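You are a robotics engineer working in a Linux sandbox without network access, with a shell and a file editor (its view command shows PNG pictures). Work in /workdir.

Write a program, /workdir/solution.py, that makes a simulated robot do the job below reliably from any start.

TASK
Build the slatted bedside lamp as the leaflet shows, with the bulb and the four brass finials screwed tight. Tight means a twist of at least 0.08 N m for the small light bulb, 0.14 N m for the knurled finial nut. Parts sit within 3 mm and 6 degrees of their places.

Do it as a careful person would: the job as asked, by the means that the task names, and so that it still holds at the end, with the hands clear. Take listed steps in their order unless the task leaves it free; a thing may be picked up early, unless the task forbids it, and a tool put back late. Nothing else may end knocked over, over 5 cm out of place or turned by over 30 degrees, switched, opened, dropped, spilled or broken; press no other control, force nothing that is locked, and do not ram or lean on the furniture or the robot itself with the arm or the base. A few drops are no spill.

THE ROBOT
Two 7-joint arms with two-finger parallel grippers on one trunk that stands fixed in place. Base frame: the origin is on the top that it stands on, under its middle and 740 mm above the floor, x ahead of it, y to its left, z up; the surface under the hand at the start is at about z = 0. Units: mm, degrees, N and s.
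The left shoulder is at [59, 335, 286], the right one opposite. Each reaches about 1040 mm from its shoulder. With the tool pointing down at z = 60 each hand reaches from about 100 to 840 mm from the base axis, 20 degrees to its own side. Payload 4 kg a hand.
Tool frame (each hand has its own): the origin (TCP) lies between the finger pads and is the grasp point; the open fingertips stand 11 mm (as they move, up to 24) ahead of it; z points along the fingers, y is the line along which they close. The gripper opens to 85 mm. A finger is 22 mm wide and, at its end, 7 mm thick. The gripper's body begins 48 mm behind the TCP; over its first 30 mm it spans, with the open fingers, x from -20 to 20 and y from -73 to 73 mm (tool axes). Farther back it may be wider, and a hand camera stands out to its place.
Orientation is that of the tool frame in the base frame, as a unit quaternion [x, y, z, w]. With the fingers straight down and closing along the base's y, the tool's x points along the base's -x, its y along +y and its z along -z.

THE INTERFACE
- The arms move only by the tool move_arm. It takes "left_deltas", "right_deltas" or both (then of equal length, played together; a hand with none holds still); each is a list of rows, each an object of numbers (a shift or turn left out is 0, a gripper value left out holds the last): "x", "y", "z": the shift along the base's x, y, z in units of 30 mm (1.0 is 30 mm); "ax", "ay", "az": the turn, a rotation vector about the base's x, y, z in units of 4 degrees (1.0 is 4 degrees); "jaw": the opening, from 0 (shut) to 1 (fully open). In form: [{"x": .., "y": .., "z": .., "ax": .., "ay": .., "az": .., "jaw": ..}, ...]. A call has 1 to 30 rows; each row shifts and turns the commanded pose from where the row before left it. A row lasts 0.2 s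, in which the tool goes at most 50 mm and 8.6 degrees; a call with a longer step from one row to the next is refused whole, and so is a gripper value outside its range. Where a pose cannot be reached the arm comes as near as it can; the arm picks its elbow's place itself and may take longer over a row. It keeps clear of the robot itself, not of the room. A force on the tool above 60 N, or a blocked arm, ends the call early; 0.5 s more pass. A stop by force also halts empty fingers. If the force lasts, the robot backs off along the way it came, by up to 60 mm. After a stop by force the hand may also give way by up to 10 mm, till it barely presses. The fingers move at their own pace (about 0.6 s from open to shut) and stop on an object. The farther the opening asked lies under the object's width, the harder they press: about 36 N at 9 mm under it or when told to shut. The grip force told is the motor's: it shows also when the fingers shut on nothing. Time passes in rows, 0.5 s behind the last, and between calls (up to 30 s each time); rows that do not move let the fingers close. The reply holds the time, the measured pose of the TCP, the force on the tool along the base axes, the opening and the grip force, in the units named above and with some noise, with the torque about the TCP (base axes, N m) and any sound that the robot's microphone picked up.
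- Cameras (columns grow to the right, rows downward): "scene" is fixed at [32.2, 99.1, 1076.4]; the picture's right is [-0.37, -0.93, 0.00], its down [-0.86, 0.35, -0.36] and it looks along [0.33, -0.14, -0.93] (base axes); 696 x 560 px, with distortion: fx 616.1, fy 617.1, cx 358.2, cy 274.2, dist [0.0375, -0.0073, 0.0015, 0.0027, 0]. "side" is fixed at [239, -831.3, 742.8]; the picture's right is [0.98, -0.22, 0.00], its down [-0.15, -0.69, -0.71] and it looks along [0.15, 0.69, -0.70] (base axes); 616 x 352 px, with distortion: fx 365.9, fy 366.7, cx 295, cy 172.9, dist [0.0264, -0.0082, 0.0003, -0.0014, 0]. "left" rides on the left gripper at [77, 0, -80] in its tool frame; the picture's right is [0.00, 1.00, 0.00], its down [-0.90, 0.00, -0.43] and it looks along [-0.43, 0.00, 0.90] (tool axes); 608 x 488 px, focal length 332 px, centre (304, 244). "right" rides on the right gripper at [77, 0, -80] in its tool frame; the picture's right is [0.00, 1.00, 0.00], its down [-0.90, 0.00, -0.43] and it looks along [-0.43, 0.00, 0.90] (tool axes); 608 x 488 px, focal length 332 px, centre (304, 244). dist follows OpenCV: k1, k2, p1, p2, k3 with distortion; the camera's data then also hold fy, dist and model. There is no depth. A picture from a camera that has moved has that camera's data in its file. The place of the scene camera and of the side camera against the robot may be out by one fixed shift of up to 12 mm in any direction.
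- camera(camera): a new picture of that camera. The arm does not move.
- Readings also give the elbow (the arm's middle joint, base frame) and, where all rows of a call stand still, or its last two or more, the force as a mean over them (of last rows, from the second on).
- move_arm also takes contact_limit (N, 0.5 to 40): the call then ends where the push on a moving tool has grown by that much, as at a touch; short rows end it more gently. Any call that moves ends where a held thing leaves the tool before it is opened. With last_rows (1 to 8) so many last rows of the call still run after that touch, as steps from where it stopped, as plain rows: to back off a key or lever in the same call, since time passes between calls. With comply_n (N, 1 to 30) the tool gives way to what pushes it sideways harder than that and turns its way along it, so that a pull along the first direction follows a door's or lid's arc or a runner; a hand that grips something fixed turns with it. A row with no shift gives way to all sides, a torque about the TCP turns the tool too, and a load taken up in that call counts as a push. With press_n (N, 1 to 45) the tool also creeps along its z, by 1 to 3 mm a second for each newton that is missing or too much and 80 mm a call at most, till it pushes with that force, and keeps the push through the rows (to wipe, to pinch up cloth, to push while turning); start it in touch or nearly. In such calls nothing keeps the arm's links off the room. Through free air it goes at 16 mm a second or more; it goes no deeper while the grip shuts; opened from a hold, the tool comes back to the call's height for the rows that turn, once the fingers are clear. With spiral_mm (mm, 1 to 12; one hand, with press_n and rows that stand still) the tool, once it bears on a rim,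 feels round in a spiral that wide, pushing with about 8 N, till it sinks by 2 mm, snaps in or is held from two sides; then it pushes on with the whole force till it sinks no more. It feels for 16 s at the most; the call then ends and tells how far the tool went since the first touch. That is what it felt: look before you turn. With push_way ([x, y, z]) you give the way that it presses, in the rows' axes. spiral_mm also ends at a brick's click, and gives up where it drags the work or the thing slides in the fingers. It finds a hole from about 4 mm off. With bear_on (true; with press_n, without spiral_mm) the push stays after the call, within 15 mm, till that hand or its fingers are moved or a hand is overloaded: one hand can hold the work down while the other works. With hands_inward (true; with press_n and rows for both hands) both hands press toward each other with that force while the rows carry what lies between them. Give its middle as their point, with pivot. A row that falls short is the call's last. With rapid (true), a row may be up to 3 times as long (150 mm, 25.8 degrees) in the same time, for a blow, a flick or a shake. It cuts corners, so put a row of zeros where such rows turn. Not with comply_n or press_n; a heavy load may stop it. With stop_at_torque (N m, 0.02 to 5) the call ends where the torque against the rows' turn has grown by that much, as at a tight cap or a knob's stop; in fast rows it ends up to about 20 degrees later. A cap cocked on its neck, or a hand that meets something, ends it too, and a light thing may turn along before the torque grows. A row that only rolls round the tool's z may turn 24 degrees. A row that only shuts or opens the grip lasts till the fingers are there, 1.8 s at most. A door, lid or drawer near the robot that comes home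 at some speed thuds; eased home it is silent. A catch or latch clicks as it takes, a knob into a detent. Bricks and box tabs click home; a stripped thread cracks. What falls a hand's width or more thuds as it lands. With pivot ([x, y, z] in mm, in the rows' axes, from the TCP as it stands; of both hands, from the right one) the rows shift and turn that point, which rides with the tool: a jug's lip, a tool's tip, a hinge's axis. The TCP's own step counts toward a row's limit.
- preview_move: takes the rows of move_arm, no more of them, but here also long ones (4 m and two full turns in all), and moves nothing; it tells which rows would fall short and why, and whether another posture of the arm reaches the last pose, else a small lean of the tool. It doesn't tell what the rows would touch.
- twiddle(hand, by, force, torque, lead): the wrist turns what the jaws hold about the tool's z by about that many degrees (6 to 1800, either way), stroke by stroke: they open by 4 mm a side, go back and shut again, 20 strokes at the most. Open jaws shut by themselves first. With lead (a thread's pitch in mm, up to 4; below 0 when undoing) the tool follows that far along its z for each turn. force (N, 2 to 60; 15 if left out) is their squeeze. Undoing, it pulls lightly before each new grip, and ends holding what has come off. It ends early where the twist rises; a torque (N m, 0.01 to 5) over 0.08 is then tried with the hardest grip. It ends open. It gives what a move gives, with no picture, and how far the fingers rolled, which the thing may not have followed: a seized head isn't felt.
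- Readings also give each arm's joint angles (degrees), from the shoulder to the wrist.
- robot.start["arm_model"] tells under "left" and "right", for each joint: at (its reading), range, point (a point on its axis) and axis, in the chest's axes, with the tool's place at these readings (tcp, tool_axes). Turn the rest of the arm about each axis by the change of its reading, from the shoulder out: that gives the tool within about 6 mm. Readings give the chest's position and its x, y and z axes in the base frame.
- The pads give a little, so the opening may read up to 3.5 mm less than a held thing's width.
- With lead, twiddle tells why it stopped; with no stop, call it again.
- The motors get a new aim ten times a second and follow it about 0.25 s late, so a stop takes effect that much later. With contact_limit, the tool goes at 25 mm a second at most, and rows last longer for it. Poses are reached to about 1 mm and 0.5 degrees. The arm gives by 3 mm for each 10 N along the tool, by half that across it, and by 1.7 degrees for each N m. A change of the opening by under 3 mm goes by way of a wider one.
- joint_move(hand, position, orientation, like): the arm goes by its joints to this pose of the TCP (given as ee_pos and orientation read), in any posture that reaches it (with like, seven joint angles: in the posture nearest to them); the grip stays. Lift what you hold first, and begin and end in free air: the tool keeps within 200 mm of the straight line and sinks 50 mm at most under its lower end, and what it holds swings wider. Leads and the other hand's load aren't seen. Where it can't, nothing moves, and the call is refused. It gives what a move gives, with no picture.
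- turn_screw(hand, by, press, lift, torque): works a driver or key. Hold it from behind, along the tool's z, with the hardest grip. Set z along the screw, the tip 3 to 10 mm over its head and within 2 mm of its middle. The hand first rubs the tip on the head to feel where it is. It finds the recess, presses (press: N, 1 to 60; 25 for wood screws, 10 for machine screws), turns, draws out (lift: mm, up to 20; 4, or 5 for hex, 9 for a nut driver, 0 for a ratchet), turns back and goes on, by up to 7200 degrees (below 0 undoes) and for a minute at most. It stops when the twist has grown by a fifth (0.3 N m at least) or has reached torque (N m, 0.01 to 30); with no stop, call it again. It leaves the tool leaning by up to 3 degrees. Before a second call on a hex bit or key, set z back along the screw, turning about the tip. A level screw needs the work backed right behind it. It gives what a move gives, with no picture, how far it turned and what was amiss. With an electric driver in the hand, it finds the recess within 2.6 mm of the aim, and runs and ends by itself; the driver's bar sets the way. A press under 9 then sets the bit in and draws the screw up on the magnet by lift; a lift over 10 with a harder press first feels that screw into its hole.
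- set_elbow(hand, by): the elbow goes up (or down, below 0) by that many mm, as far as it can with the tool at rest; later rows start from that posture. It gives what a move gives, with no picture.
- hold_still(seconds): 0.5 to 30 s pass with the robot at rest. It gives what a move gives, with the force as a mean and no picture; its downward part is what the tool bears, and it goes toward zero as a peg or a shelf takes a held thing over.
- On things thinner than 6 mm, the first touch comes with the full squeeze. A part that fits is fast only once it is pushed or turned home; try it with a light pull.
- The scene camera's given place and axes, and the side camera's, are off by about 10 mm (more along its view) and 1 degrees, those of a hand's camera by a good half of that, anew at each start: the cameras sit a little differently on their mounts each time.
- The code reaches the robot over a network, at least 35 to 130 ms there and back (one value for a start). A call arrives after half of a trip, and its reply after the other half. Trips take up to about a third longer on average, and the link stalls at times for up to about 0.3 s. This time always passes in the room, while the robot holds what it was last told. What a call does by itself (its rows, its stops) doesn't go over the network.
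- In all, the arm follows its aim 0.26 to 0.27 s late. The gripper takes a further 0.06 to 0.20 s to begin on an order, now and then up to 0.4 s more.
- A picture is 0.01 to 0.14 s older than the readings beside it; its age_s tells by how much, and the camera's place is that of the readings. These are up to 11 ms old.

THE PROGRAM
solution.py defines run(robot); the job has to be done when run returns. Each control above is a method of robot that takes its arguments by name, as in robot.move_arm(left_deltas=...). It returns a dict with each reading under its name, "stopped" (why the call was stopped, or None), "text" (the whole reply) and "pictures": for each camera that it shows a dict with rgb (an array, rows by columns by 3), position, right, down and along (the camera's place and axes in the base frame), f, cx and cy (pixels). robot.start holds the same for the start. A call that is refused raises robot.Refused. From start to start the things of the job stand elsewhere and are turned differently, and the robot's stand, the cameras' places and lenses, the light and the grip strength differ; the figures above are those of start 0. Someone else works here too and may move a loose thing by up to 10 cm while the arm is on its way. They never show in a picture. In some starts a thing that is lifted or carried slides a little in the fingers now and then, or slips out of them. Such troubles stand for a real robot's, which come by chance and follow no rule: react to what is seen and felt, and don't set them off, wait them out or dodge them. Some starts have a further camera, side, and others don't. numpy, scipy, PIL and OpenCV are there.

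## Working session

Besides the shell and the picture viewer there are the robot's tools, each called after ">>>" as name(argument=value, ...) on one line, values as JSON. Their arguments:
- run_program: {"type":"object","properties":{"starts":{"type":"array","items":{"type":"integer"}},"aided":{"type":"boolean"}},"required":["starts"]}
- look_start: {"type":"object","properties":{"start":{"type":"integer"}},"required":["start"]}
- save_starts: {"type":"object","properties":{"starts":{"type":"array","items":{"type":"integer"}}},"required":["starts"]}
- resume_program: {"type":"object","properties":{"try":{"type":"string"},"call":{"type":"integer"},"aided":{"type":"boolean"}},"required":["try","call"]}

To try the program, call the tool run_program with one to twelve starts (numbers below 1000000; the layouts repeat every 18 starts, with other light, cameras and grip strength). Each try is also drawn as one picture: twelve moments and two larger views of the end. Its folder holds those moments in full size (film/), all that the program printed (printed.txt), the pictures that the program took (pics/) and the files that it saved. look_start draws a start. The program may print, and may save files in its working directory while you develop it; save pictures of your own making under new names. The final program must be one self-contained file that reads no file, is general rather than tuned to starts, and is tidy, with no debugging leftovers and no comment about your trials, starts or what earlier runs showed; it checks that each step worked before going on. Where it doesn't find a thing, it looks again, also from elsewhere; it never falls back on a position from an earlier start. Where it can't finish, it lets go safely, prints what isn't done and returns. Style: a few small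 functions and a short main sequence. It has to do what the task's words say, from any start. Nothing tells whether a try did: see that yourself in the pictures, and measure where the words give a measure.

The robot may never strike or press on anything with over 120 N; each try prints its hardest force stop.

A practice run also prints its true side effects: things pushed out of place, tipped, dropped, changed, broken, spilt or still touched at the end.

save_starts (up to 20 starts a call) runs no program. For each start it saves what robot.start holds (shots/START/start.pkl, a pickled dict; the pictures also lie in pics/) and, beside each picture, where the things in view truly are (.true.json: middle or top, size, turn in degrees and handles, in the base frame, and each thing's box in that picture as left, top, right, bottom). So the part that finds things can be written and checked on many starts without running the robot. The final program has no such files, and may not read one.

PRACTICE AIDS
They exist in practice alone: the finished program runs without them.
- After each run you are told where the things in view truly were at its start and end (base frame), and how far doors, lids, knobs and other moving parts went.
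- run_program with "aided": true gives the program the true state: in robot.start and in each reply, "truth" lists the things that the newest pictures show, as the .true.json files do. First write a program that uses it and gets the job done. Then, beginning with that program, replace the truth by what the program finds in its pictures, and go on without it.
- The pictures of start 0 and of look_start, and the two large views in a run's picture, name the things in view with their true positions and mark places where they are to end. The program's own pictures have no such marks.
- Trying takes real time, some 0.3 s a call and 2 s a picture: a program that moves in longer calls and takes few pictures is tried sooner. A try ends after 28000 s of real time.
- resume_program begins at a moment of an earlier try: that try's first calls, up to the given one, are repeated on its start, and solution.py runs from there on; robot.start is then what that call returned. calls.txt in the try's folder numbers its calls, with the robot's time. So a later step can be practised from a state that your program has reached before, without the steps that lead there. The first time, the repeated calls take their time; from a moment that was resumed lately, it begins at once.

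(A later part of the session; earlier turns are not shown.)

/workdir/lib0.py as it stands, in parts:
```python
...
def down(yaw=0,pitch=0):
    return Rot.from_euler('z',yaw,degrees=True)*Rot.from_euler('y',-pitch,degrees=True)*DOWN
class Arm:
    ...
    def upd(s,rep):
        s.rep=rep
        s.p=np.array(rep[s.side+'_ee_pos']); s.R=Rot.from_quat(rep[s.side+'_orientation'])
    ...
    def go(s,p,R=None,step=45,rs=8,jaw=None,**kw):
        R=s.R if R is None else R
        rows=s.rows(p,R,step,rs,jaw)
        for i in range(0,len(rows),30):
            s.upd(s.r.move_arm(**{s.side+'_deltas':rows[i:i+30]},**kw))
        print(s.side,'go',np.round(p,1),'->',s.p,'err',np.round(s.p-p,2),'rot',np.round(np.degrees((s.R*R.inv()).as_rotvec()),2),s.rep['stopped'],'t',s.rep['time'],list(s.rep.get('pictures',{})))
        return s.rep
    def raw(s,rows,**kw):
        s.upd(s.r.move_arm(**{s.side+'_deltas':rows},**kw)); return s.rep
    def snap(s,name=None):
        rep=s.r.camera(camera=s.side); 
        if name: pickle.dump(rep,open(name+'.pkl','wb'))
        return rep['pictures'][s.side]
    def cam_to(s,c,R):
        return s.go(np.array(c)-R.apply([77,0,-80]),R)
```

View /workdir/v/a.png

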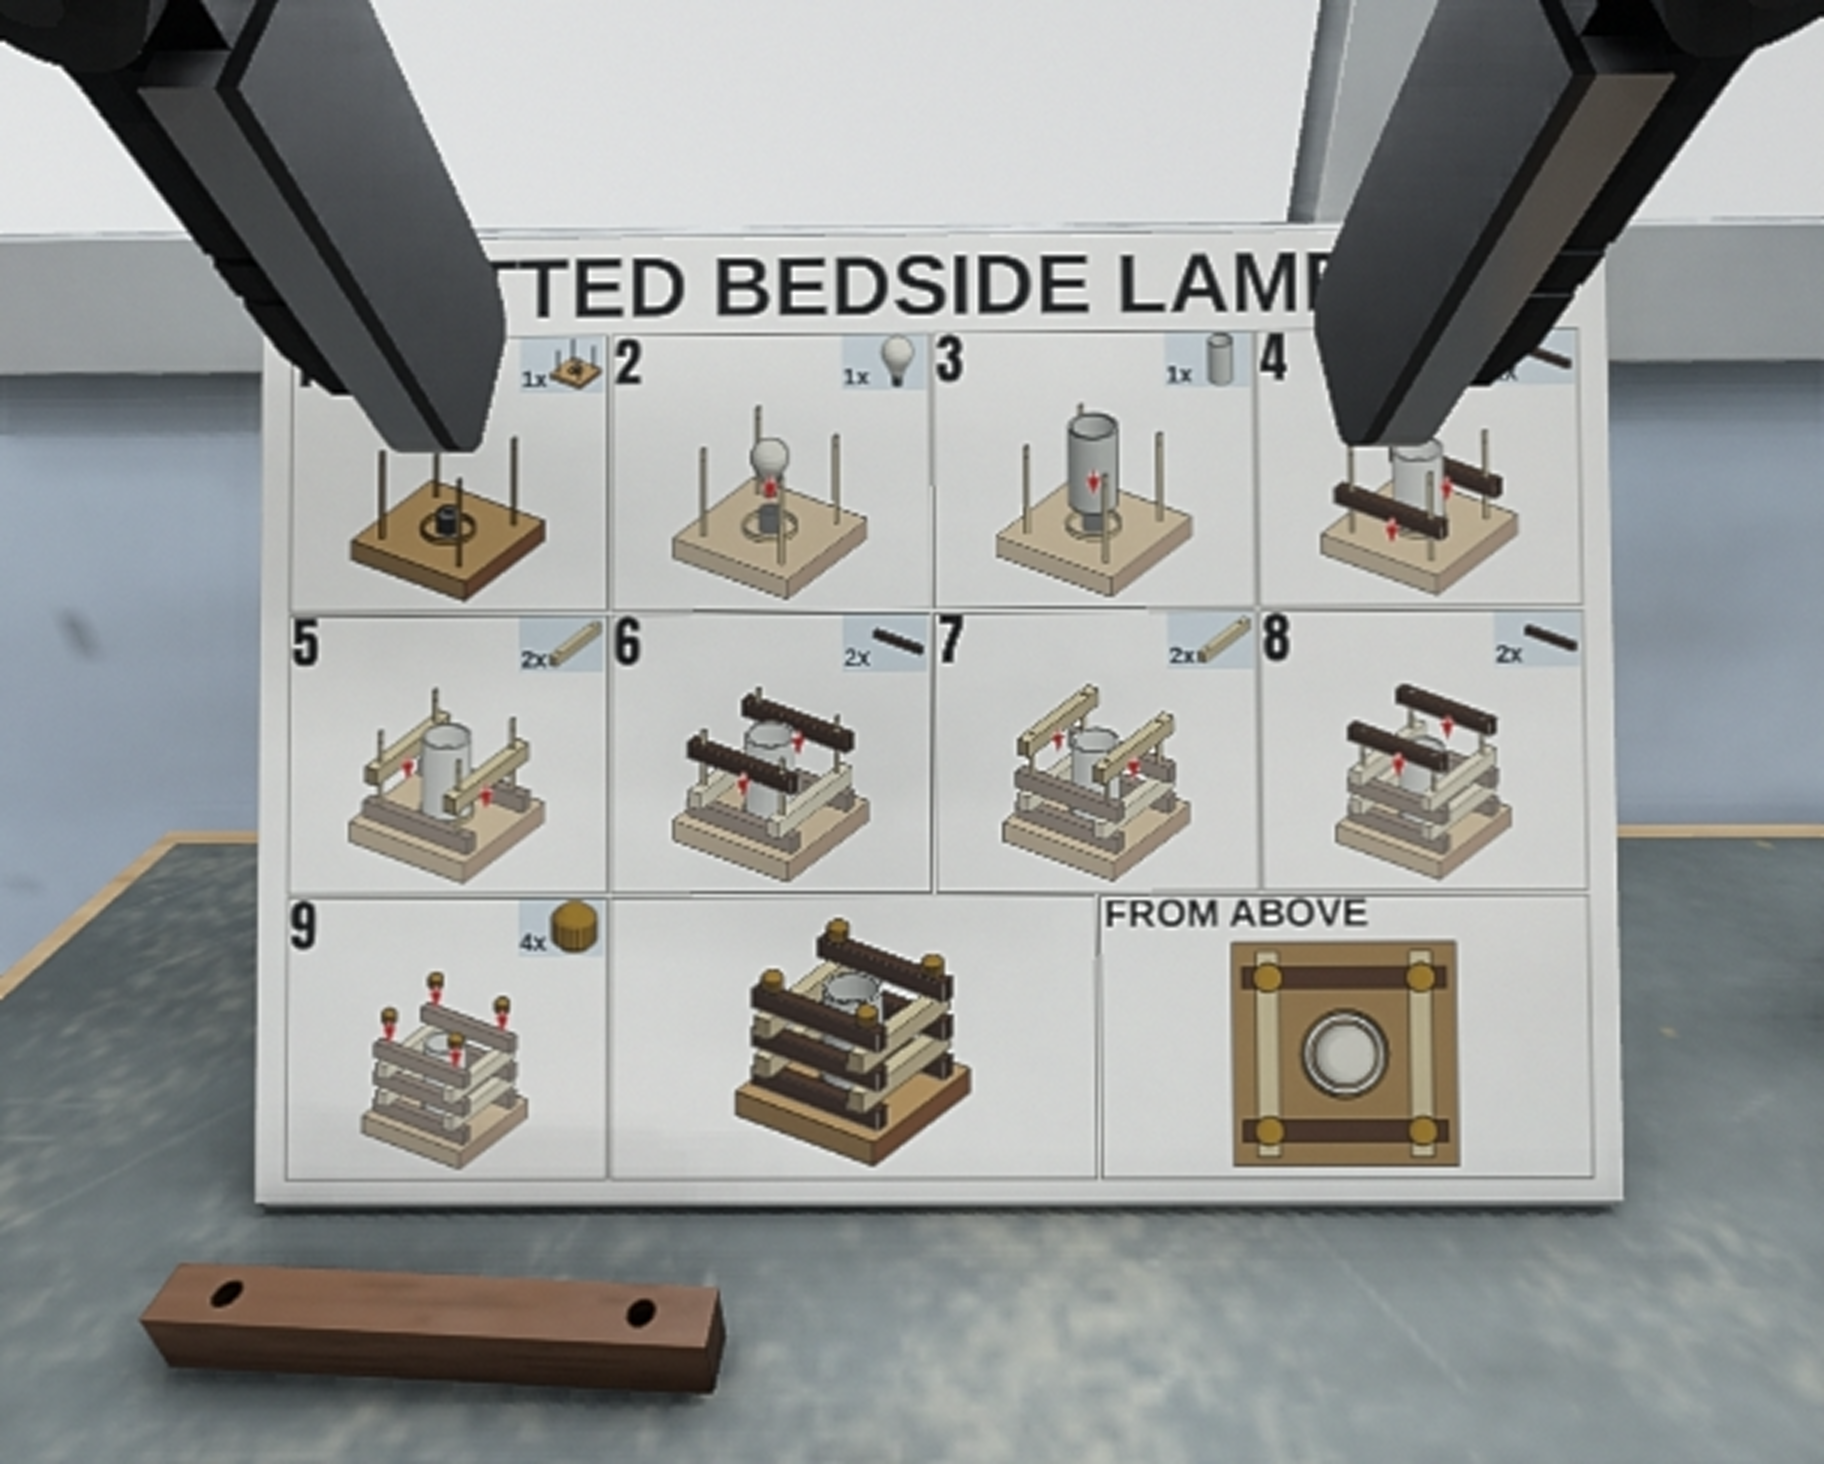

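View /workdir/v/b.png

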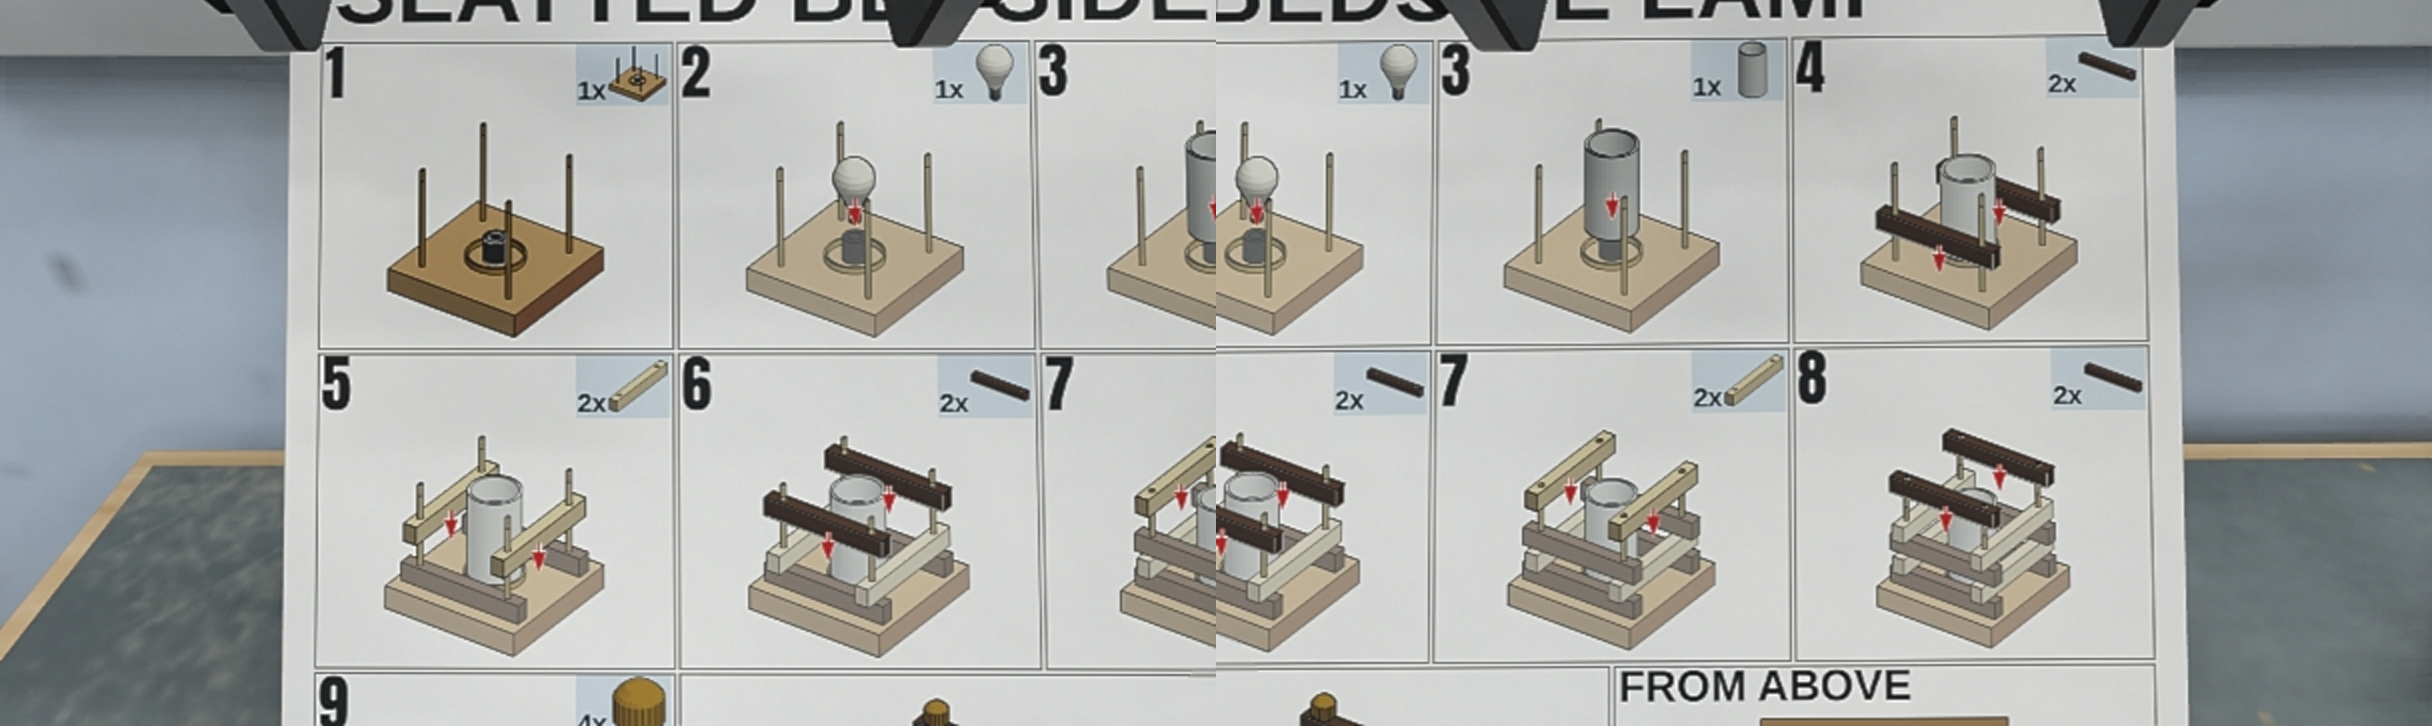

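View /workdir/v/c.png

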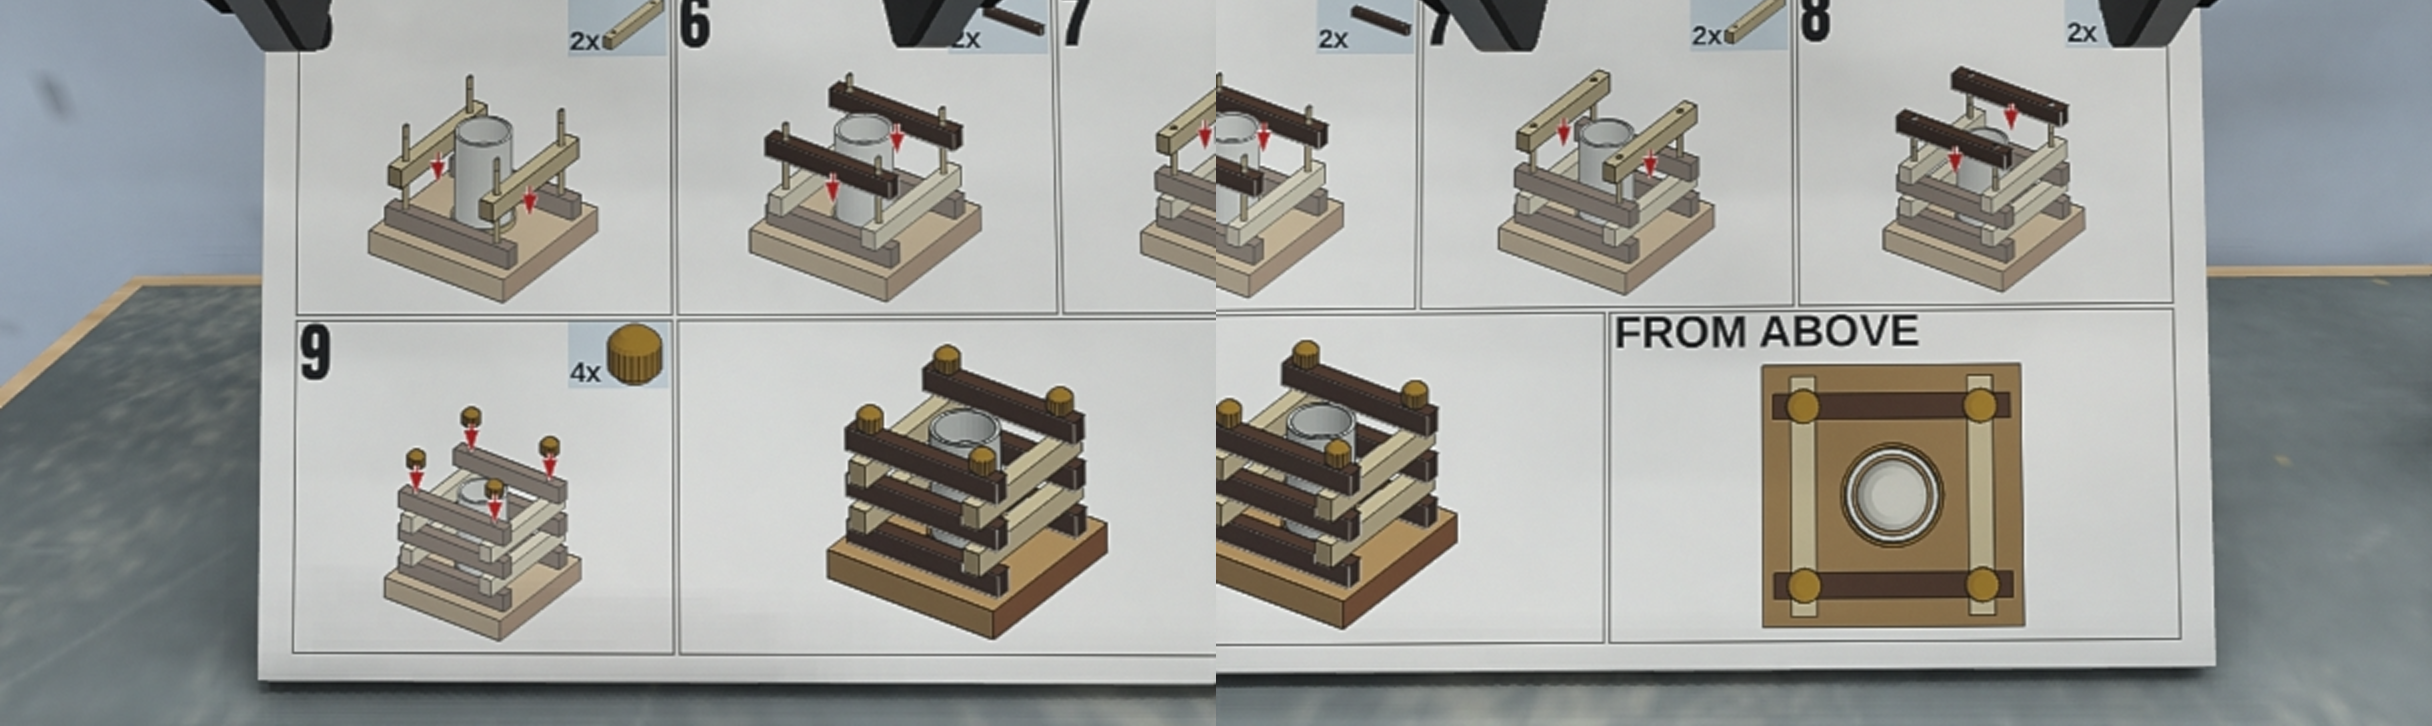

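View /workdir/v/d.png

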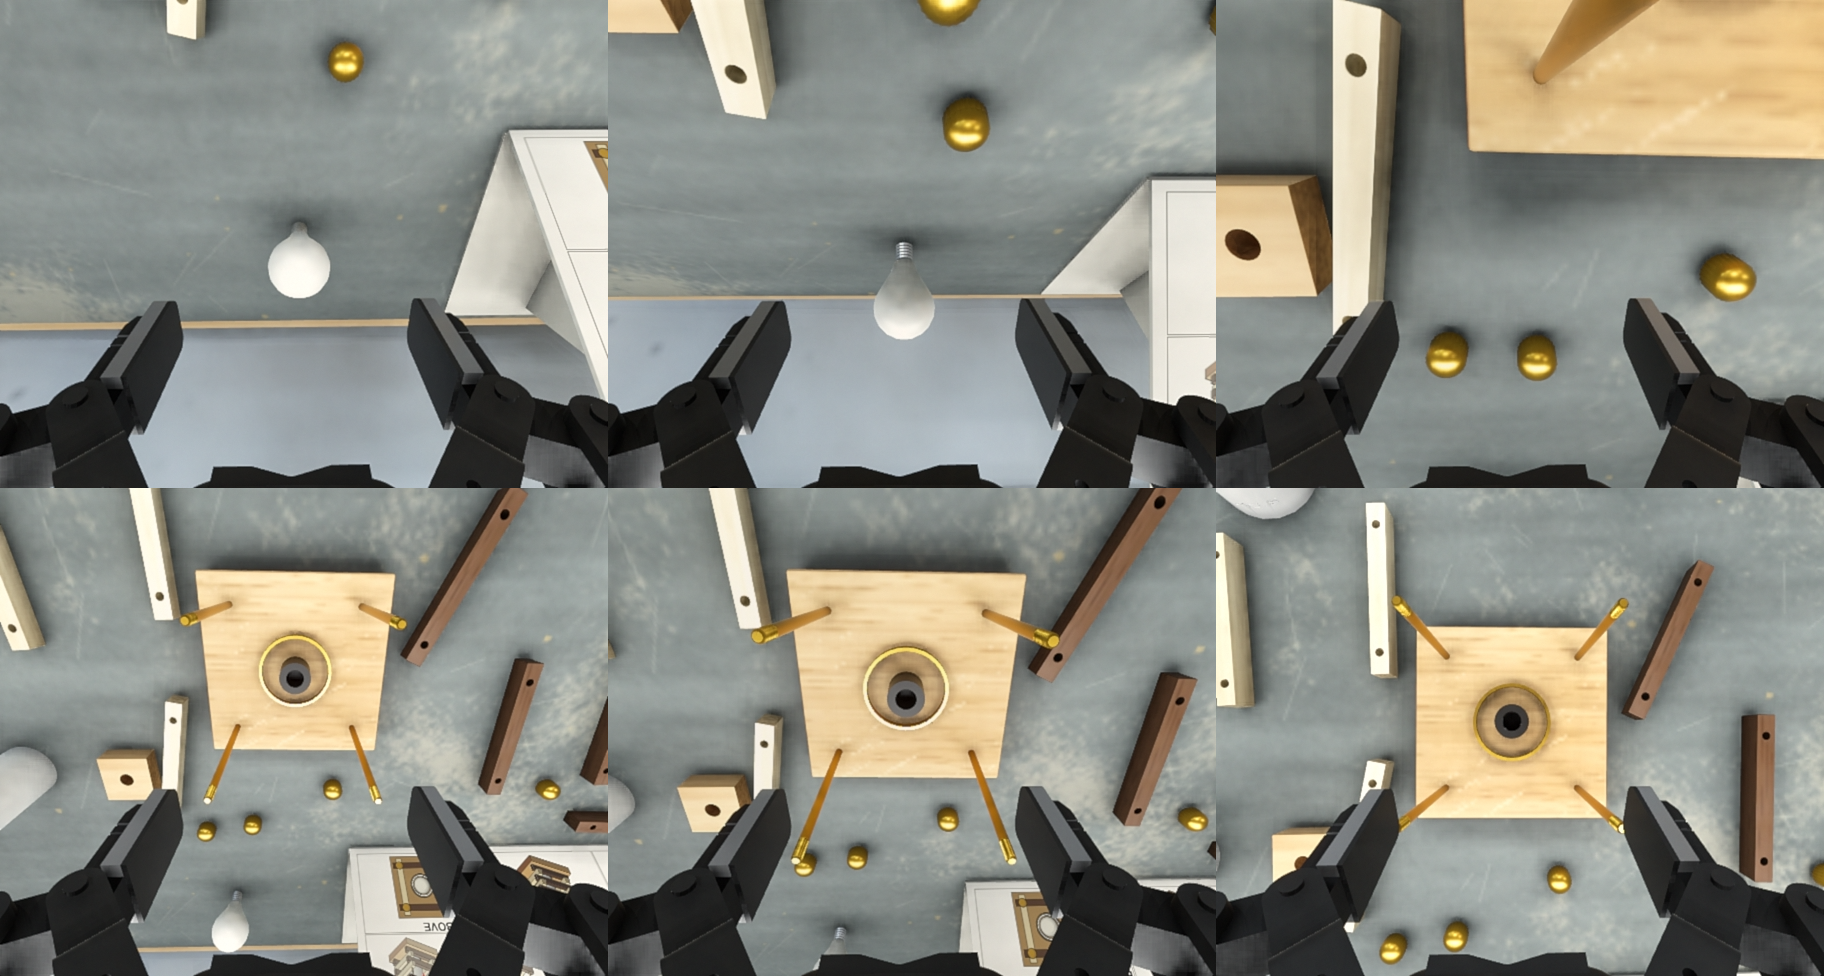

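```bash
cd /workdir; cat lib0.py > solution.py; cat >> solution.py <<'E'
def run(robot):
    L=Arm(robot,'left'); A=Arm(robot,'right')
    def show(tag,a): print(tag,a.p,a.rep[a.side+'_orientation'],a.rep['time'],a.rep[a.side+'_joint angles'])
    show('s',A)
    for k in range(3):
        A.raw([{'x':-1,'y':1}]*2); show('mv',A)
        A.upd(robot.hold_still(seconds=0.5)); show('hold',A)
    for k in range(3):
        A.raw([{'x':0}]); show('zero',A)
    for k in range(4):
        A.raw([{'x':0.01}]); show('0.3mm',A)
    for k in range(4):
        A.raw([{'x':-0.01}]); show('-0.3mm',A)
    rep=robot.preview_move(right_deltas=[{'az':10}]*9); print(rep['text']); print({k:v for k,v in rep.items() if k!='text'})
    rep=robot.preview_move(right_deltas=[{'az':-10}]*9); print(rep['text'])
    rep=robot.preview_move(left_deltas=[{'az':10}]*9); print(rep['text'])
    rep=robot.preview_move(left_deltas=[{'az':-10}]*9); print(rep['text'])
    rep=robot.preview_move(left_deltas=[{'y':-5}]*6); print(rep['text']); print({k:v for k,v in rep.items() if k!='text'})
    L.go([300,400,330],down())
    n=0
    for a,c0 in ((A,np.array([299,-106,60.])),(L,np.array([299,-106,60.]))):
        if a is L: A.go([300,-450,330],down())
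        for yaw,pitch,dist in ((0,-25,380),(0,0,300),(0,-25,280),(0,15,330),(-45,-15,300),(-90,-25,330),(-90,0,280),(-135,0,300),(-45,0,250),(0,0,240),(40,0,280),(80,-20,300),(0,-10,420)):
            R=down(yaw,pitch); al=R.apply([-0.43,0,0.9])
            a.cam_to(c0-al*dist,R); show('',a)
            a.raw([{'x':0}])
            a.snap(f'cal{n:02d}'); n+=1
E
```

```text
(no output)
```

>>> run_program(starts=[0])

```text
start 0: the program ran to its end; ended at 99 s after 102 calls; force stops 0; side effects: none; picture: runs/003_start0/film.png
truly, at the start (base frame, mm): lamp base middle [299.0, -106.0, 75.0], turned -91.0 degrees; frosted sleeve middle [419.0, -409.0, 52.0], turned -51.0 degrees; walnut slat middle [261.0, 276.0, 11.0], turned 2.0 degrees; walnut slat middle [370.0, 118.0, 11.0], turned -2.0 degrees; maple slat middle [206.0, -358.0, 11.0], turned 3.0 degrees; maple slat middle [324.0, -504.0, 11.0], turned -21.0 degrees; walnut slat middle [358.0, 232.0, 11.0], turned 2.0 degrees; walnut slat middle [496.0, 304.0, 11.0], turned -93.0 degrees; maple slat middle [180.0, -222.0, 11.0], turned 1.0 degrees; maple slat middle [406.0, -240.0, 11.0], turned -12.0 degrees; walnut slat middle [252.0, 372.0, 11.0], turned -149.0 degrees; walnut slat middle [227.0, 37.0, 11.0], turned -26.0 degrees; small light bulb middle [620.0, -190.0, 39.0], turned -113.0 degrees; knurled finial nut middle [436.0, -175.0, 11.0], turned 123.0 degrees; knurled finial nut middle [494.0, -160.0, 11.0], turned 107.0 degrees; knurled finial nut middle [447.0, 187.0, 11.0], turned -140.0 degrees
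truly, at the end (base frame, mm): lamp base middle [299.0, -106.0, 75.0], turned -91.0 degrees; frosted sleeve middle [419.0, -409.0, 52.0], turned -51.0 degrees; walnut slat middle [261.0, 276.0, 11.0], turned 2.0 degrees; walnut slat middle [370.0, 118.0, 11.0], turned -2.0 degrees; maple slat middle [206.0, -358.0, 11.0], turned 3.0 degrees; maple slat middle [324.0, -504.0, 11.0], turned -21.0 degrees; walnut slat middle [358.0, 232.0, 11.0], turned 2.0 degrees; walnut slat middle [496.0, 304.0, 11.0], turned -93.0 degrees; maple slat middle [180.0, -222.0, 11.0], turned 1.0 degrees; maple slat middle [406.0, -240.0, 11.0], turned -12.0 degrees; walnut slat middle [252.0, 372.0, 11.0], turned -149.0 degrees; walnut slat middle [227.0, 37.0, 11.0], turned -26.0 degrees; small light bulb middle [620.0, -190.0, 39.0], turned -113.0 degrees; knurled finial nut middle [436.0, -175.0, 11.0], turned 123.0 degrees; knurled finial nut middle [494.0, -160.0, 11.0], turned 107.0 degrees; knurled finial nut middle [447.0, 187.0, 11.0], turned -140.0 degrees
  250.1] [0.002, 1.0, 0.0, 0.0] 65.9 [35.7, 35.0, -53.2, 83.2, 28.2, 75.8, 89.3]
left go [ 332.4 -106.   234.2] -> [ 332.3 -105.2  235.3] err [-0.06  0.8   1.07] rot [-0.04 -0.18  0.36] None t 68.4 []
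 [ 332.3 -105.2  235.3] [-0.003, 0.977, -0.001, -0.215] 68.4 [25.4, 53.4, -55.7, 59.9, 18.3, 92.8, 109.0]
left go [ 180.1 -106.   252.8] -> [ 180.4 -105.3  252. ] err [ 0.25  0.7  -0.81] rot [0.21 0.07 0.14] None t 71.0 []
 [ 180.4 -105.3  252. ] [-0.001, 0.992, 0.002, 0.13] 71.0 [52.6, 28.8, -48.7, 91.7, 37.6, 74.7, 69.7]
left go [ 298.3 -105.3  257. ] -> [ 298.2 -105.3  255.3] err [-0.06 -0.04 -1.68] rot [ 0.04 -0.07 -0.44] None t 74.2 []
 [ 298.2 -105.3  255.3] [0.383, 0.915, 0.051, -0.12] 74.2 [35.2, 50.9, -60.6, 60.3, 33.1, 100.6, 140.1]
left go [ 299.  -138.9  284.1] -> [ 298.4 -129.   275.3] err [-0.6   9.89 -8.8 ] rot [-2.61 -0.97 12.25] None t 76.9 []
 [ 298.4 -129.   275.3] [0.615, 0.765, 0.126, -0.147] 76.9 [51.5, 55.5, -50.8, 40.5, 38.9, 117.6, 175.5]
left go [299.  -62.6 232. ] -> [297.8 -63.6 233. ] err [-1.2 -1.   1. ] rot [ 0.   -0.16 -0.16] None t 79.4 []
 [297.8 -63.6 233. ] [0.708, 0.706, 0.001, 0.001] 79.4 [19.9, 42.5, -71.1, 88.2, 41.0, 78.8, 175.4]
left go [335.8 -69.2 250. ] -> [314.7 -65.2 239.9] err [-21.07   4.03 -10.1 ] rot [-0.47 -0.07 23.4 ] None t 82.1 []
 [314.7 -65.2 239.9] [0.827, 0.562, -0.001, 0.004] 82.1 [23.4, 75.3, -117.5, 85.9, 75.9, 117.4, 175.3]
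left go [277.4 -84.4 205. ] -> [276.7 -84.3 205.5] err [-0.73  0.13  0.5 ] rot [-0.41 -0.08  0.08] None t 85.5 []
 [276.7 -84.3 205.5] [0.382, 0.924, -0.003, 0.002] 85.5 [22.0, 61.1, -92.9, 89.8, 61.2, 92.3, 111.7]
left go [ 272.8 -106.   196. ] -> [ 272.5 -106.5  195.8] err [-0.3 -0.5 -0.2] rot [ 0.23 -0.11  0.11] None t 88.5 []
 [ 272.5 -106.5  195.8] [-0.001, 1.0, 0.002, 0.001] 88.5 [25.8, 56.5, -82.6, 86.6, 56.0, 85.9, 71.1]
left go [ 265.8 -133.9  232. ] -> [ 266.3 -133.3  232.1] err [0.55 0.6  0.1 ] rot [-0.19  0.18  0.24] None t 91.4 []
 [ 266.3 -133.3  232.1] [-0.344, 0.939, -0.001, -0.002] 91.4 [31.2, 50.3, -74.5, 78.3, 47.9, 85.8, 37.5]
left go [301.8 -90.1 256.3] -> [300.7 -90.7 256.6] err [-1.1  -0.57  0.27] rot [-0.12 -0.1   0.05] None t 94.2 []
 [300.7 -90.7 256.6] [-0.633, 0.754, -0.113, -0.133] 94.2 [3.6, 42.0, -81.7, 97.3, 39.4, 59.1, 8.7]
left go [ 248.7 -106.   371.5] -> [ 249.3 -106.5  371.4] err [ 0.58 -0.5  -0.06] rot [-0.35 -0.02 -0.08] None t 98.0 []
 [ 249.3 -106.5  371.4] [0.001, 0.996, -0.003, -0.087] 98.0 [29.2, 48.7, -90.1, 60.3, 42.3, 107.6, 80.8]
```

```bash
cd /workdir; ls runs; d=$(ls -d runs/* | tail -1); cat $d/printed.txt; ls $d
```

```text
002_start0
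003_start0
s [ 493.9 -227.   300.4] [0.0, 1.0, 0.0, 0.0] 0.0 [-23.7, 31.1, -61.5, 82.6, 27.3, 82.3, 142.1]
mv [ 434.1 -166.9  301.3] [0.0, 1.0, -0.001, 0.001] 1.2 [-18.9, 25.9, -63.5, 89.5, 23.5, 79.2, 133.3]
hold [ 434.1 -166.9  301.3] [0.0, 1.0, 0.0, 0.0] 2.3 [-19.0, 25.9, -63.5, 89.4, 23.5, 79.2, 133.3]
mv [ 373.5 -107.5  301.1] [0.0, 1.0, -0.002, 0.002] 3.4 [-10.6, 22.3, -64.6, 93.5, 20.8, 77.3, 123.1]
hold [ 374.  -107.9  301.1] [0.0, 1.0, 0.0, 0.0] 4.5 [-10.9, 22.4, -64.7, 93.5, 20.7, 77.3, 123.3]
mv [313.8 -46.9 300.8] [0.0, 1.0, -0.002, 0.002] 5.6 [1.8, 21.4, -64.1, 94.2, 19.9, 76.9, 111.0]
hold [313.6 -47.4 300.3] [0.0, 1.0, 0.0, 0.0] 6.7 [1.3, 21.4, -64.3, 94.4, 19.7, 76.7, 111.3]
zero [313.6 -47.4 300.2] [0.0, 1.0, 0.0, 0.0] 7.6 [1.3, 21.4, -64.3, 94.4, 19.7, 76.7, 111.3]
zero [313.6 -47.4 300.2] [0.0, 1.0, 0.0, 0.0] 8.4 [1.3, 21.4, -64.3, 94.4, 19.7, 76.7, 111.3]
zero [313.6 -47.4 300.2] [0.0, 1.0, 0.0, 0.0] 9.3 [1.3, 21.4, -64.3, 94.4, 19.7, 76.7, 111.3]
0.3mm [313.6 -47.4 300.2] [0.0, 1.0, 0.0, 0.0] 10.1 [1.3, 21.4, -64.3, 94.4, 19.7, 76.7, 111.3]
0.3mm [314.2 -46.6 300.5] [0.0, 1.0, 0.0, 0.0] 11.0 [1.6, 21.5, -64.2, 94.2, 19.8, 76.8, 111.2]
0.3mm [315.3 -47.  300.4] [0.0, 1.0, 0.0, 0.0] 11.8 [1.5, 21.6, -64.2, 94.2, 19.9, 76.8, 111.3]
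0.3mm [315.1 -46.9 300.3] [0.0, 1.0, 0.0, 0.0] 12.7 [1.5, 21.6, -64.2, 94.2, 19.9, 76.8, 111.3]
-0.3mm [315.1 -46.9 300.3] [0.0, 1.0, 0.0, 0.0] 13.6 [1.5, 21.6, -64.2, 94.2, 19.9, 76.8, 111.3]
-0.3mm [315.1 -46.9 300.3] [0.0, 1.0, 0.0, 0.0] 14.4 [1.5, 21.6, -64.2, 94.2, 19.9, 76.8, 111.3]
-0.3mm [314.4 -47.3 300.2] [0.0, 1.0, 0.0, 0.001] 15.3 [1.4, 21.4, -64.3, 94.3, 19.8, 76.7, 111.3]
-0.3mm [313.5 -46.5 300. ] [0.0, 1.0, 0.0, 0.0] 16.1 [1.6, 21.4, -64.2, 94.4, 19.8, 76.7, 111.2]
right hand would fall short: row 3, 4, 5, 6, 7, 8 (row 3: joint 6, 7 at its end (1 is at the shoulder); short by 1.0 mm and 8.0 degrees; another posture of the arm reaches the last pose)
{'stopped': None, 'right hand would fall short': 'row 3, 4, 5, 6, 7, 8 (row 3: joint 6, 7 at its end (1 is at the shoulder); short by 1.0 mm and 8.0 degrees; another posture of the arm reaches the last pose)', 'pictures': {}}
every row is in reach
every row is in reach
left hand would fall short: row 2, 3, 4, 5, 6, 7 (row 2: joint 6, 7 at its end (1 is at the shoulder); short by 1.0 mm and 12.0 degrees; another posture of the arm reaches the last pose)
left hand would fall short: row 3, 4, 5, 6 (row 3: the arm would meet the other arm; short by 98.0 mm and 0.0 degrees; no clear posture reaches the last pose from here)
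{'stopped': None, 'left hand would fall short': 'row 3, 4, 5, 6 (row 3: the arm would meet the other arm; short by 98.0 mm and 0.0 degrees; no clear posture reaches the last pose from here)', 'pictures': {}}
left go [300 400 330] -> [299.8 400.7 330.3] err [-0.2  0.7  0.3] rot [-0.11 -0.23  0.11] None t 20.3 []
right go [ 331.4 -106.   334. ] -> [ 331.5 -106.8  335.1] err [ 0.08 -0.8   1.13] rot [ 0.36 -0.18  0.04] None t 21.8 []
 [ 331.5 -106.8  335.1] [-0.001, 0.977, 0.003, -0.215] 21.8 [-7.6, 34.0, -64.5, 79.1, 9.8, 99.3, 124.1]
right go [ 247. -106.  250.] -> [ 247.3 -107.2  248.5] err [ 0.3 -1.2 -1.5] rot [0.   0.11 0.  ] None t 24.4 []
 [ 247.3 -107.2  248.5] [0.0, 1.0, 0.0, -0.001] 24.4 [-15.1, 10.0, -72.3, 114.7, 10.7, 62.7, 118.1]
right go [ 332.4 -106.   234.2] -> [ 332.9 -105.4  234.6] err [0.54 0.6  0.37] rot [-0.05 -0.04 -0.22] None t 26.9 []
 [ 332.9 -105.4  234.6] [0.002, 0.976, 0.0, -0.216] 26.9 [-6.6, 39.8, -60.9, 90.8, 14.5, 84.5, 123.6]
right go [ 180.1 -106.   252.8] -> [ 178.5 -105.6  253.6] err [-1.65  0.4   0.79] rot [ 0.23 -0.06  0.03] None t 29.7 []
 [ 178.5 -105.6  253.6] [0.0, 0.991, 0.002, 0.131] 29.7 [-6.5, -20.7, -63.0, 124.0, -7.2, 57.2, 127.1]
right go [ 298.3 -105.3  257. ] -> [ 299.9 -105.1  256.5] err [ 1.64  0.16 -0.48] rot [-0.12  0.22  0.18] None t 32.7 []
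 [ 299.9 -105.1  256.5] [0.378, 0.916, 0.048, -0.122] 32.7 [-20.1, 18.5, -62.9, 107.6, 1.5, 64.9, 92.7]
right go [ 299.  -138.9  284.1] -> [ 298.8 -139.4  284. ] err [-0.2  -0.51 -0.1 ] rot [ 0.16 -0.16 -0.04] None t 35.6 []
 [ 298.8 -139.4  284. ] [0.69, 0.69, 0.155, -0.153] 35.6 [-48.5, -7.0, -54.6, 120.3, -34.3, 65.0, 99.1]
right go [299.  -62.6 232. ] -> [299.5 -62.1 231.5] err [ 0.5  0.5 -0.5] rot [-0.08  0.24 -0.49] None t 38.6 []
 [299.5 -62.1 231.5] [0.71, 0.704, -0.002, -0.001] 38.6 [-81.4, -27.7, -103.9, 106.3, -28.7, 69.4, 76.4]
right go [335.8 -69.2 250. ] -> [335.2 -69.2 250.6] err [-0.57  0.03  0.6 ] rot [-0.11 -0.04  0.03] None t 41.5 []
 [335.2 -69.2 250.6] [0.924, 0.383, 0.0, 0.001] 41.5 [-85.3, -35.9, -93.5, 100.9, -36.5, 79.1, 44.0]
right go [277.4 -84.4 205. ] -> [277.6 -85.2 205.2] err [ 0.17 -0.77  0.2 ] rot [-0.15 -0.06  0.08] None t 45.5 []
 [277.6 -85.2 205.2] [0.382, 0.924, -0.001, 0.001] 45.5 [-84.0, -19.6, -114.9, 114.7, -20.7, 58.7, 114.0]
right go [ 272.8 -106.   196. ] -> [ 273.1 -105.7  195.4] err [ 0.3  0.3 -0.6] rot [ 0.11  0.   -0.11] None t 48.5 []
 [ 273.1 -105.7  195.4] [0.001, 1.0, 0.001, 0.0] 48.5 [-91.1, -14.5, -124.2, 118.9, -14.9, 53.7, 154.8]
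right go [ 265.8 -133.9  232. ] -> [ 264.3 -130.3  228.1] err [-1.45  3.6  -3.9 ] rot [-1.09 -1.37 -3.75] None t 51.9 []
 [ 264.3 -130.3  228.1] [-0.311, 0.95, -0.013, 0.008] 51.9 [-121.1, -3.1, -161.6, 119.4, 0.9, 57.4, 175.3]
right go [301.8 -90.1 256.3] -> [ 265.1 -128.9  229.8] err [-36.7  -38.77 -26.53] rot [ 16.22 -12.21 -41.14] None t 54.0 []
 [ 265.1 -128.9  229.8] [-0.326, 0.945, -0.018, 0.004] 54.0 [-134.1, -3.2, -175.6, 118.8, 2.2, 58.4, 175.3]
right go [ 248.7 -106.   371.5] -> [ 248.7 -105.2  372.4] err [-0.02  0.8   0.94] rot [ 0.11 -0.24 -0.01] None t 56.7 []
 [ 248.7 -105.2  372.4] [0.0, 0.996, 0.001, -0.085] 56.7 [-112.1, -3.3, -149.0, 92.4, -7.6, 92.7, 143.4]
right go [ 300 -450  330] -> [ 299.9 -449.8  328.9] err [-0.1  0.2 -1.1] rot [0.11 0.34 0.  ] None t 60.1 []
left go [ 331.4 -106.   334. ] -> [ 331.5 -105.4  332. ] err [ 0.08  0.6  -1.97] rot [ 0.56  0.54 -0.12] None t 63.5 []
 [ 331.5 -105.4  332. ] [0.0, 0.975, 0.005, -0.221] 63.5 [29.8, 50.8, -57.1, 44.0, 16.9, 109.1, 107.9]
left go [ 247. -106.  250.] -> [ 246.8 -107.6  250.1] err [-0.2 -1.6  0.1] rot [ 0.    0.   -0.23] None t 65.9 []
 [ 246.8 -107.6  250.1] [0.002, 1.0, 0.0, 0.0] 65.9 [35.7, 35.0, -53.2, 83.2, 28.2, 75.8, 89.3]
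left go [ 332.4 -106.   234.2] -> [ 332.3 -105.2  235.3] err [-0.06  0.8   1.07] rot [-0.04 -0.18  0.36] None t 68.4 []
 [ 332.3 -105.2  235.3] [-0.003, 0.977, -0.001, -0.215] 68.4 [25.4, 53.4, -55.7, 59.9, 18.3, 92.8, 109.0]
left go [ 180.1 -106.   252.8] -> [ 180.4 -105.3  252. ] err [ 0.25  0.7  -0.81] rot [0.21 0.07 0.14] None t 71.0 []
 [ 180.4 -105.3  252. ] [-0.001, 0.992, 0.002, 0.13] 71.0 [52.6, 28.8, -48.7, 91.7, 37.6, 74.7, 69.7]
left go [ 298.3 -105.3  257. ] -> [ 298.2 -105.3  255.3] err [-0.06 -0.04 -1.68] rot [ 0.04 -0.07 -0.44] None t 74.2 []
 [ 298.2 -105.3  255.3] [0.383, 0.915, 0.051, -0.12] 74.2 [35.2, 50.9, -60.6, 60.3, 33.1, 100.6, 140.1]
left go [ 299.  -138.9  284.1] -> [ 298.4 -129.   275.3] err [-0.6   9.89 -8.8 ] rot [-2.61 -0.97 12.25] None t 76.9 []
 [ 298.4 -129.   275.3] [0.615, 0.765, 0.126, -0.147] 76.9 [51.5, 55.5, -50.8, 40.5, 38.9, 117.6, 175.5]
left go [299.  -62.6 232. ] -> [297.8 -63.6 233. ] err [-1.2 -1.   1. ] rot [ 0.   -0.16 -0.16] None t 79.4 []
 [297.8 -63.6 233. ] [0.708, 0.706, 0.001, 0.001] 79.4 [19.9, 42.5, -71.1, 88.2, 41.0, 78.8, 175.4]
left go [335.8 -69.2 250. ] -> [314.7 -65.2 239.9] err [-21.07   4.03 -10.1 ] rot [-0.47 -0.07 23.4 ] None t 82.1 []
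 [314.7 -65.2 239.9] [0.827, 0.562, -0.001, 0.004] 82.1 [23.4, 75.3, -117.5, 85.9, 75.9, 117.4, 175.3]
left go [277.4 -84.4 205. ] -> [276.7 -84.3 205.5] err [-0.73  0.13  0.5 ] rot [-0.41 -0.08  0.08] None t 85.5 []
 [276.7 -84.3 205.5] [0.382, 0.924, -0.003, 0.002] 85.5 [22.0, 61.1, -92.9, 89.8, 61.2, 92.3, 111.7]
left go [ 272.8 -106.   196. ] -> [ 272.5 -106.5  195.8] err [-0.3 -0.5 -0.2] rot [ 0.23 -0.11  0.11] None t 88.5 []
 [ 272.5 -106.5  195.8] [-0.001, 1.0, 0.002, 0.001] 88.5 [25.8, 56.5, -82.6, 86.6, 56.0, 85.9, 71.1]
left go [ 265.8 -133.9  232. ] -> [ 266.3 -133.3  232.1] err [0.55 0.6  0.1 ] rot [-0.19  0.18  0.24] None t 91.4 []
 [ 266.3 -133.3  232.1] [-0.344, 0.939, -0.001, -0.002] 91.4 [31.2, 50.3, -74.5, 78.3, 47.9, 85.8, 37.5]
left go [301.8 -90.1 256.3] -> [300.7 -90.7 256.6] err [-1.1  -0.57  0.27] rot [-0.12 -0.1   0.05] None t 94.2 []
 [300.7 -90.7 256.6] [-0.633, 0.754, -0.113, -0.133] 94.2 [3.6, 42.0, -81.7, 97.3, 39.4, 59.1, 8.7]
left go [ 248.7 -106.   371.5] -> [ 249.3 -106.5  371.4] err [ 0.58 -0.5  -0.06] rot [-0.35 -0.02 -0.08] None t 98.0 []
 [ 249.3 -106.5  371.4] [0.001, 0.996, -0.003, -0.087] 98.0 [29.2, 48.7, -90.1, 60.3, 42.3, 107.6, 80.8]
cal00.pkl
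cal01.pkl
cal02.pkl
cal03.pkl
cal04.pkl
cal05.pkl
cal06.pkl
cal07.pkl
cal08.pkl
cal09.pkl
cal10.pkl
cal11.pkl
cal12.pkl
cal13.pkl
cal14.pkl
cal15.pkl
cal16.pkl
cal17.pkl
cal18.pkl
cal19.pkl
cal20.pkl
cal21.pkl
cal22.pkl
cal23.pkl
cal24.pkl
cal25.pkl
calls.txt
film
film.png
pics
printed.txt
solution.py
```

```bash
cd /workdir; cat > /tmp/ba.py <<'E'
import pickle, numpy as np, cv2, sys
from scipy.spatial.transform import Rotation as Rot
from scipy.optimize import least_squares
d='runs/003_start0/'
def load(n):
    r=pickle.load(open(f'{d}cal{n:02d}.pkl','rb')); side=list(r['pictures'])[0]
    return r,r['pictures'][side],side
r,p,side=load(3); print(r.keys()); print({k:v for k,v in p.items() if k!='rgb'})
for n in range(26):
    r,p,side=load(n)
    if side+'_ee_pos' in r:
        R=Rot.from_quat(r[side+'_orientation']); print(n,R.inv().apply(p['position']-r[side+'_ee_pos']),R.inv().apply(p['along']))
ims=[load(n)[1]['rgb'][:,:,::-1] for n in (0,1,3,5,6,7,13,14,17,21,24,25)]
cv2.imwrite('v/a.png',np.vstack([np.hstack(ims[i:i+3]) for i in range(0,12,3)]))
E
python3 /tmp/ba.py
```

```text
dict_keys(['stopped', 'text', 'taken', 'pictures'])
{'position': array([  83.8, -105. ,  310.7]), 'right': array([-0.0014,  1.    ,  0.0031]), 'down': array([ 0.7621, -0.0009,  0.6474]), 'along': array([ 0.6474,  0.0032, -0.7621]), 'f': 332.2, 'cx': 304.0, 'cy': 244.0, 'age_s': 0.042}
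```

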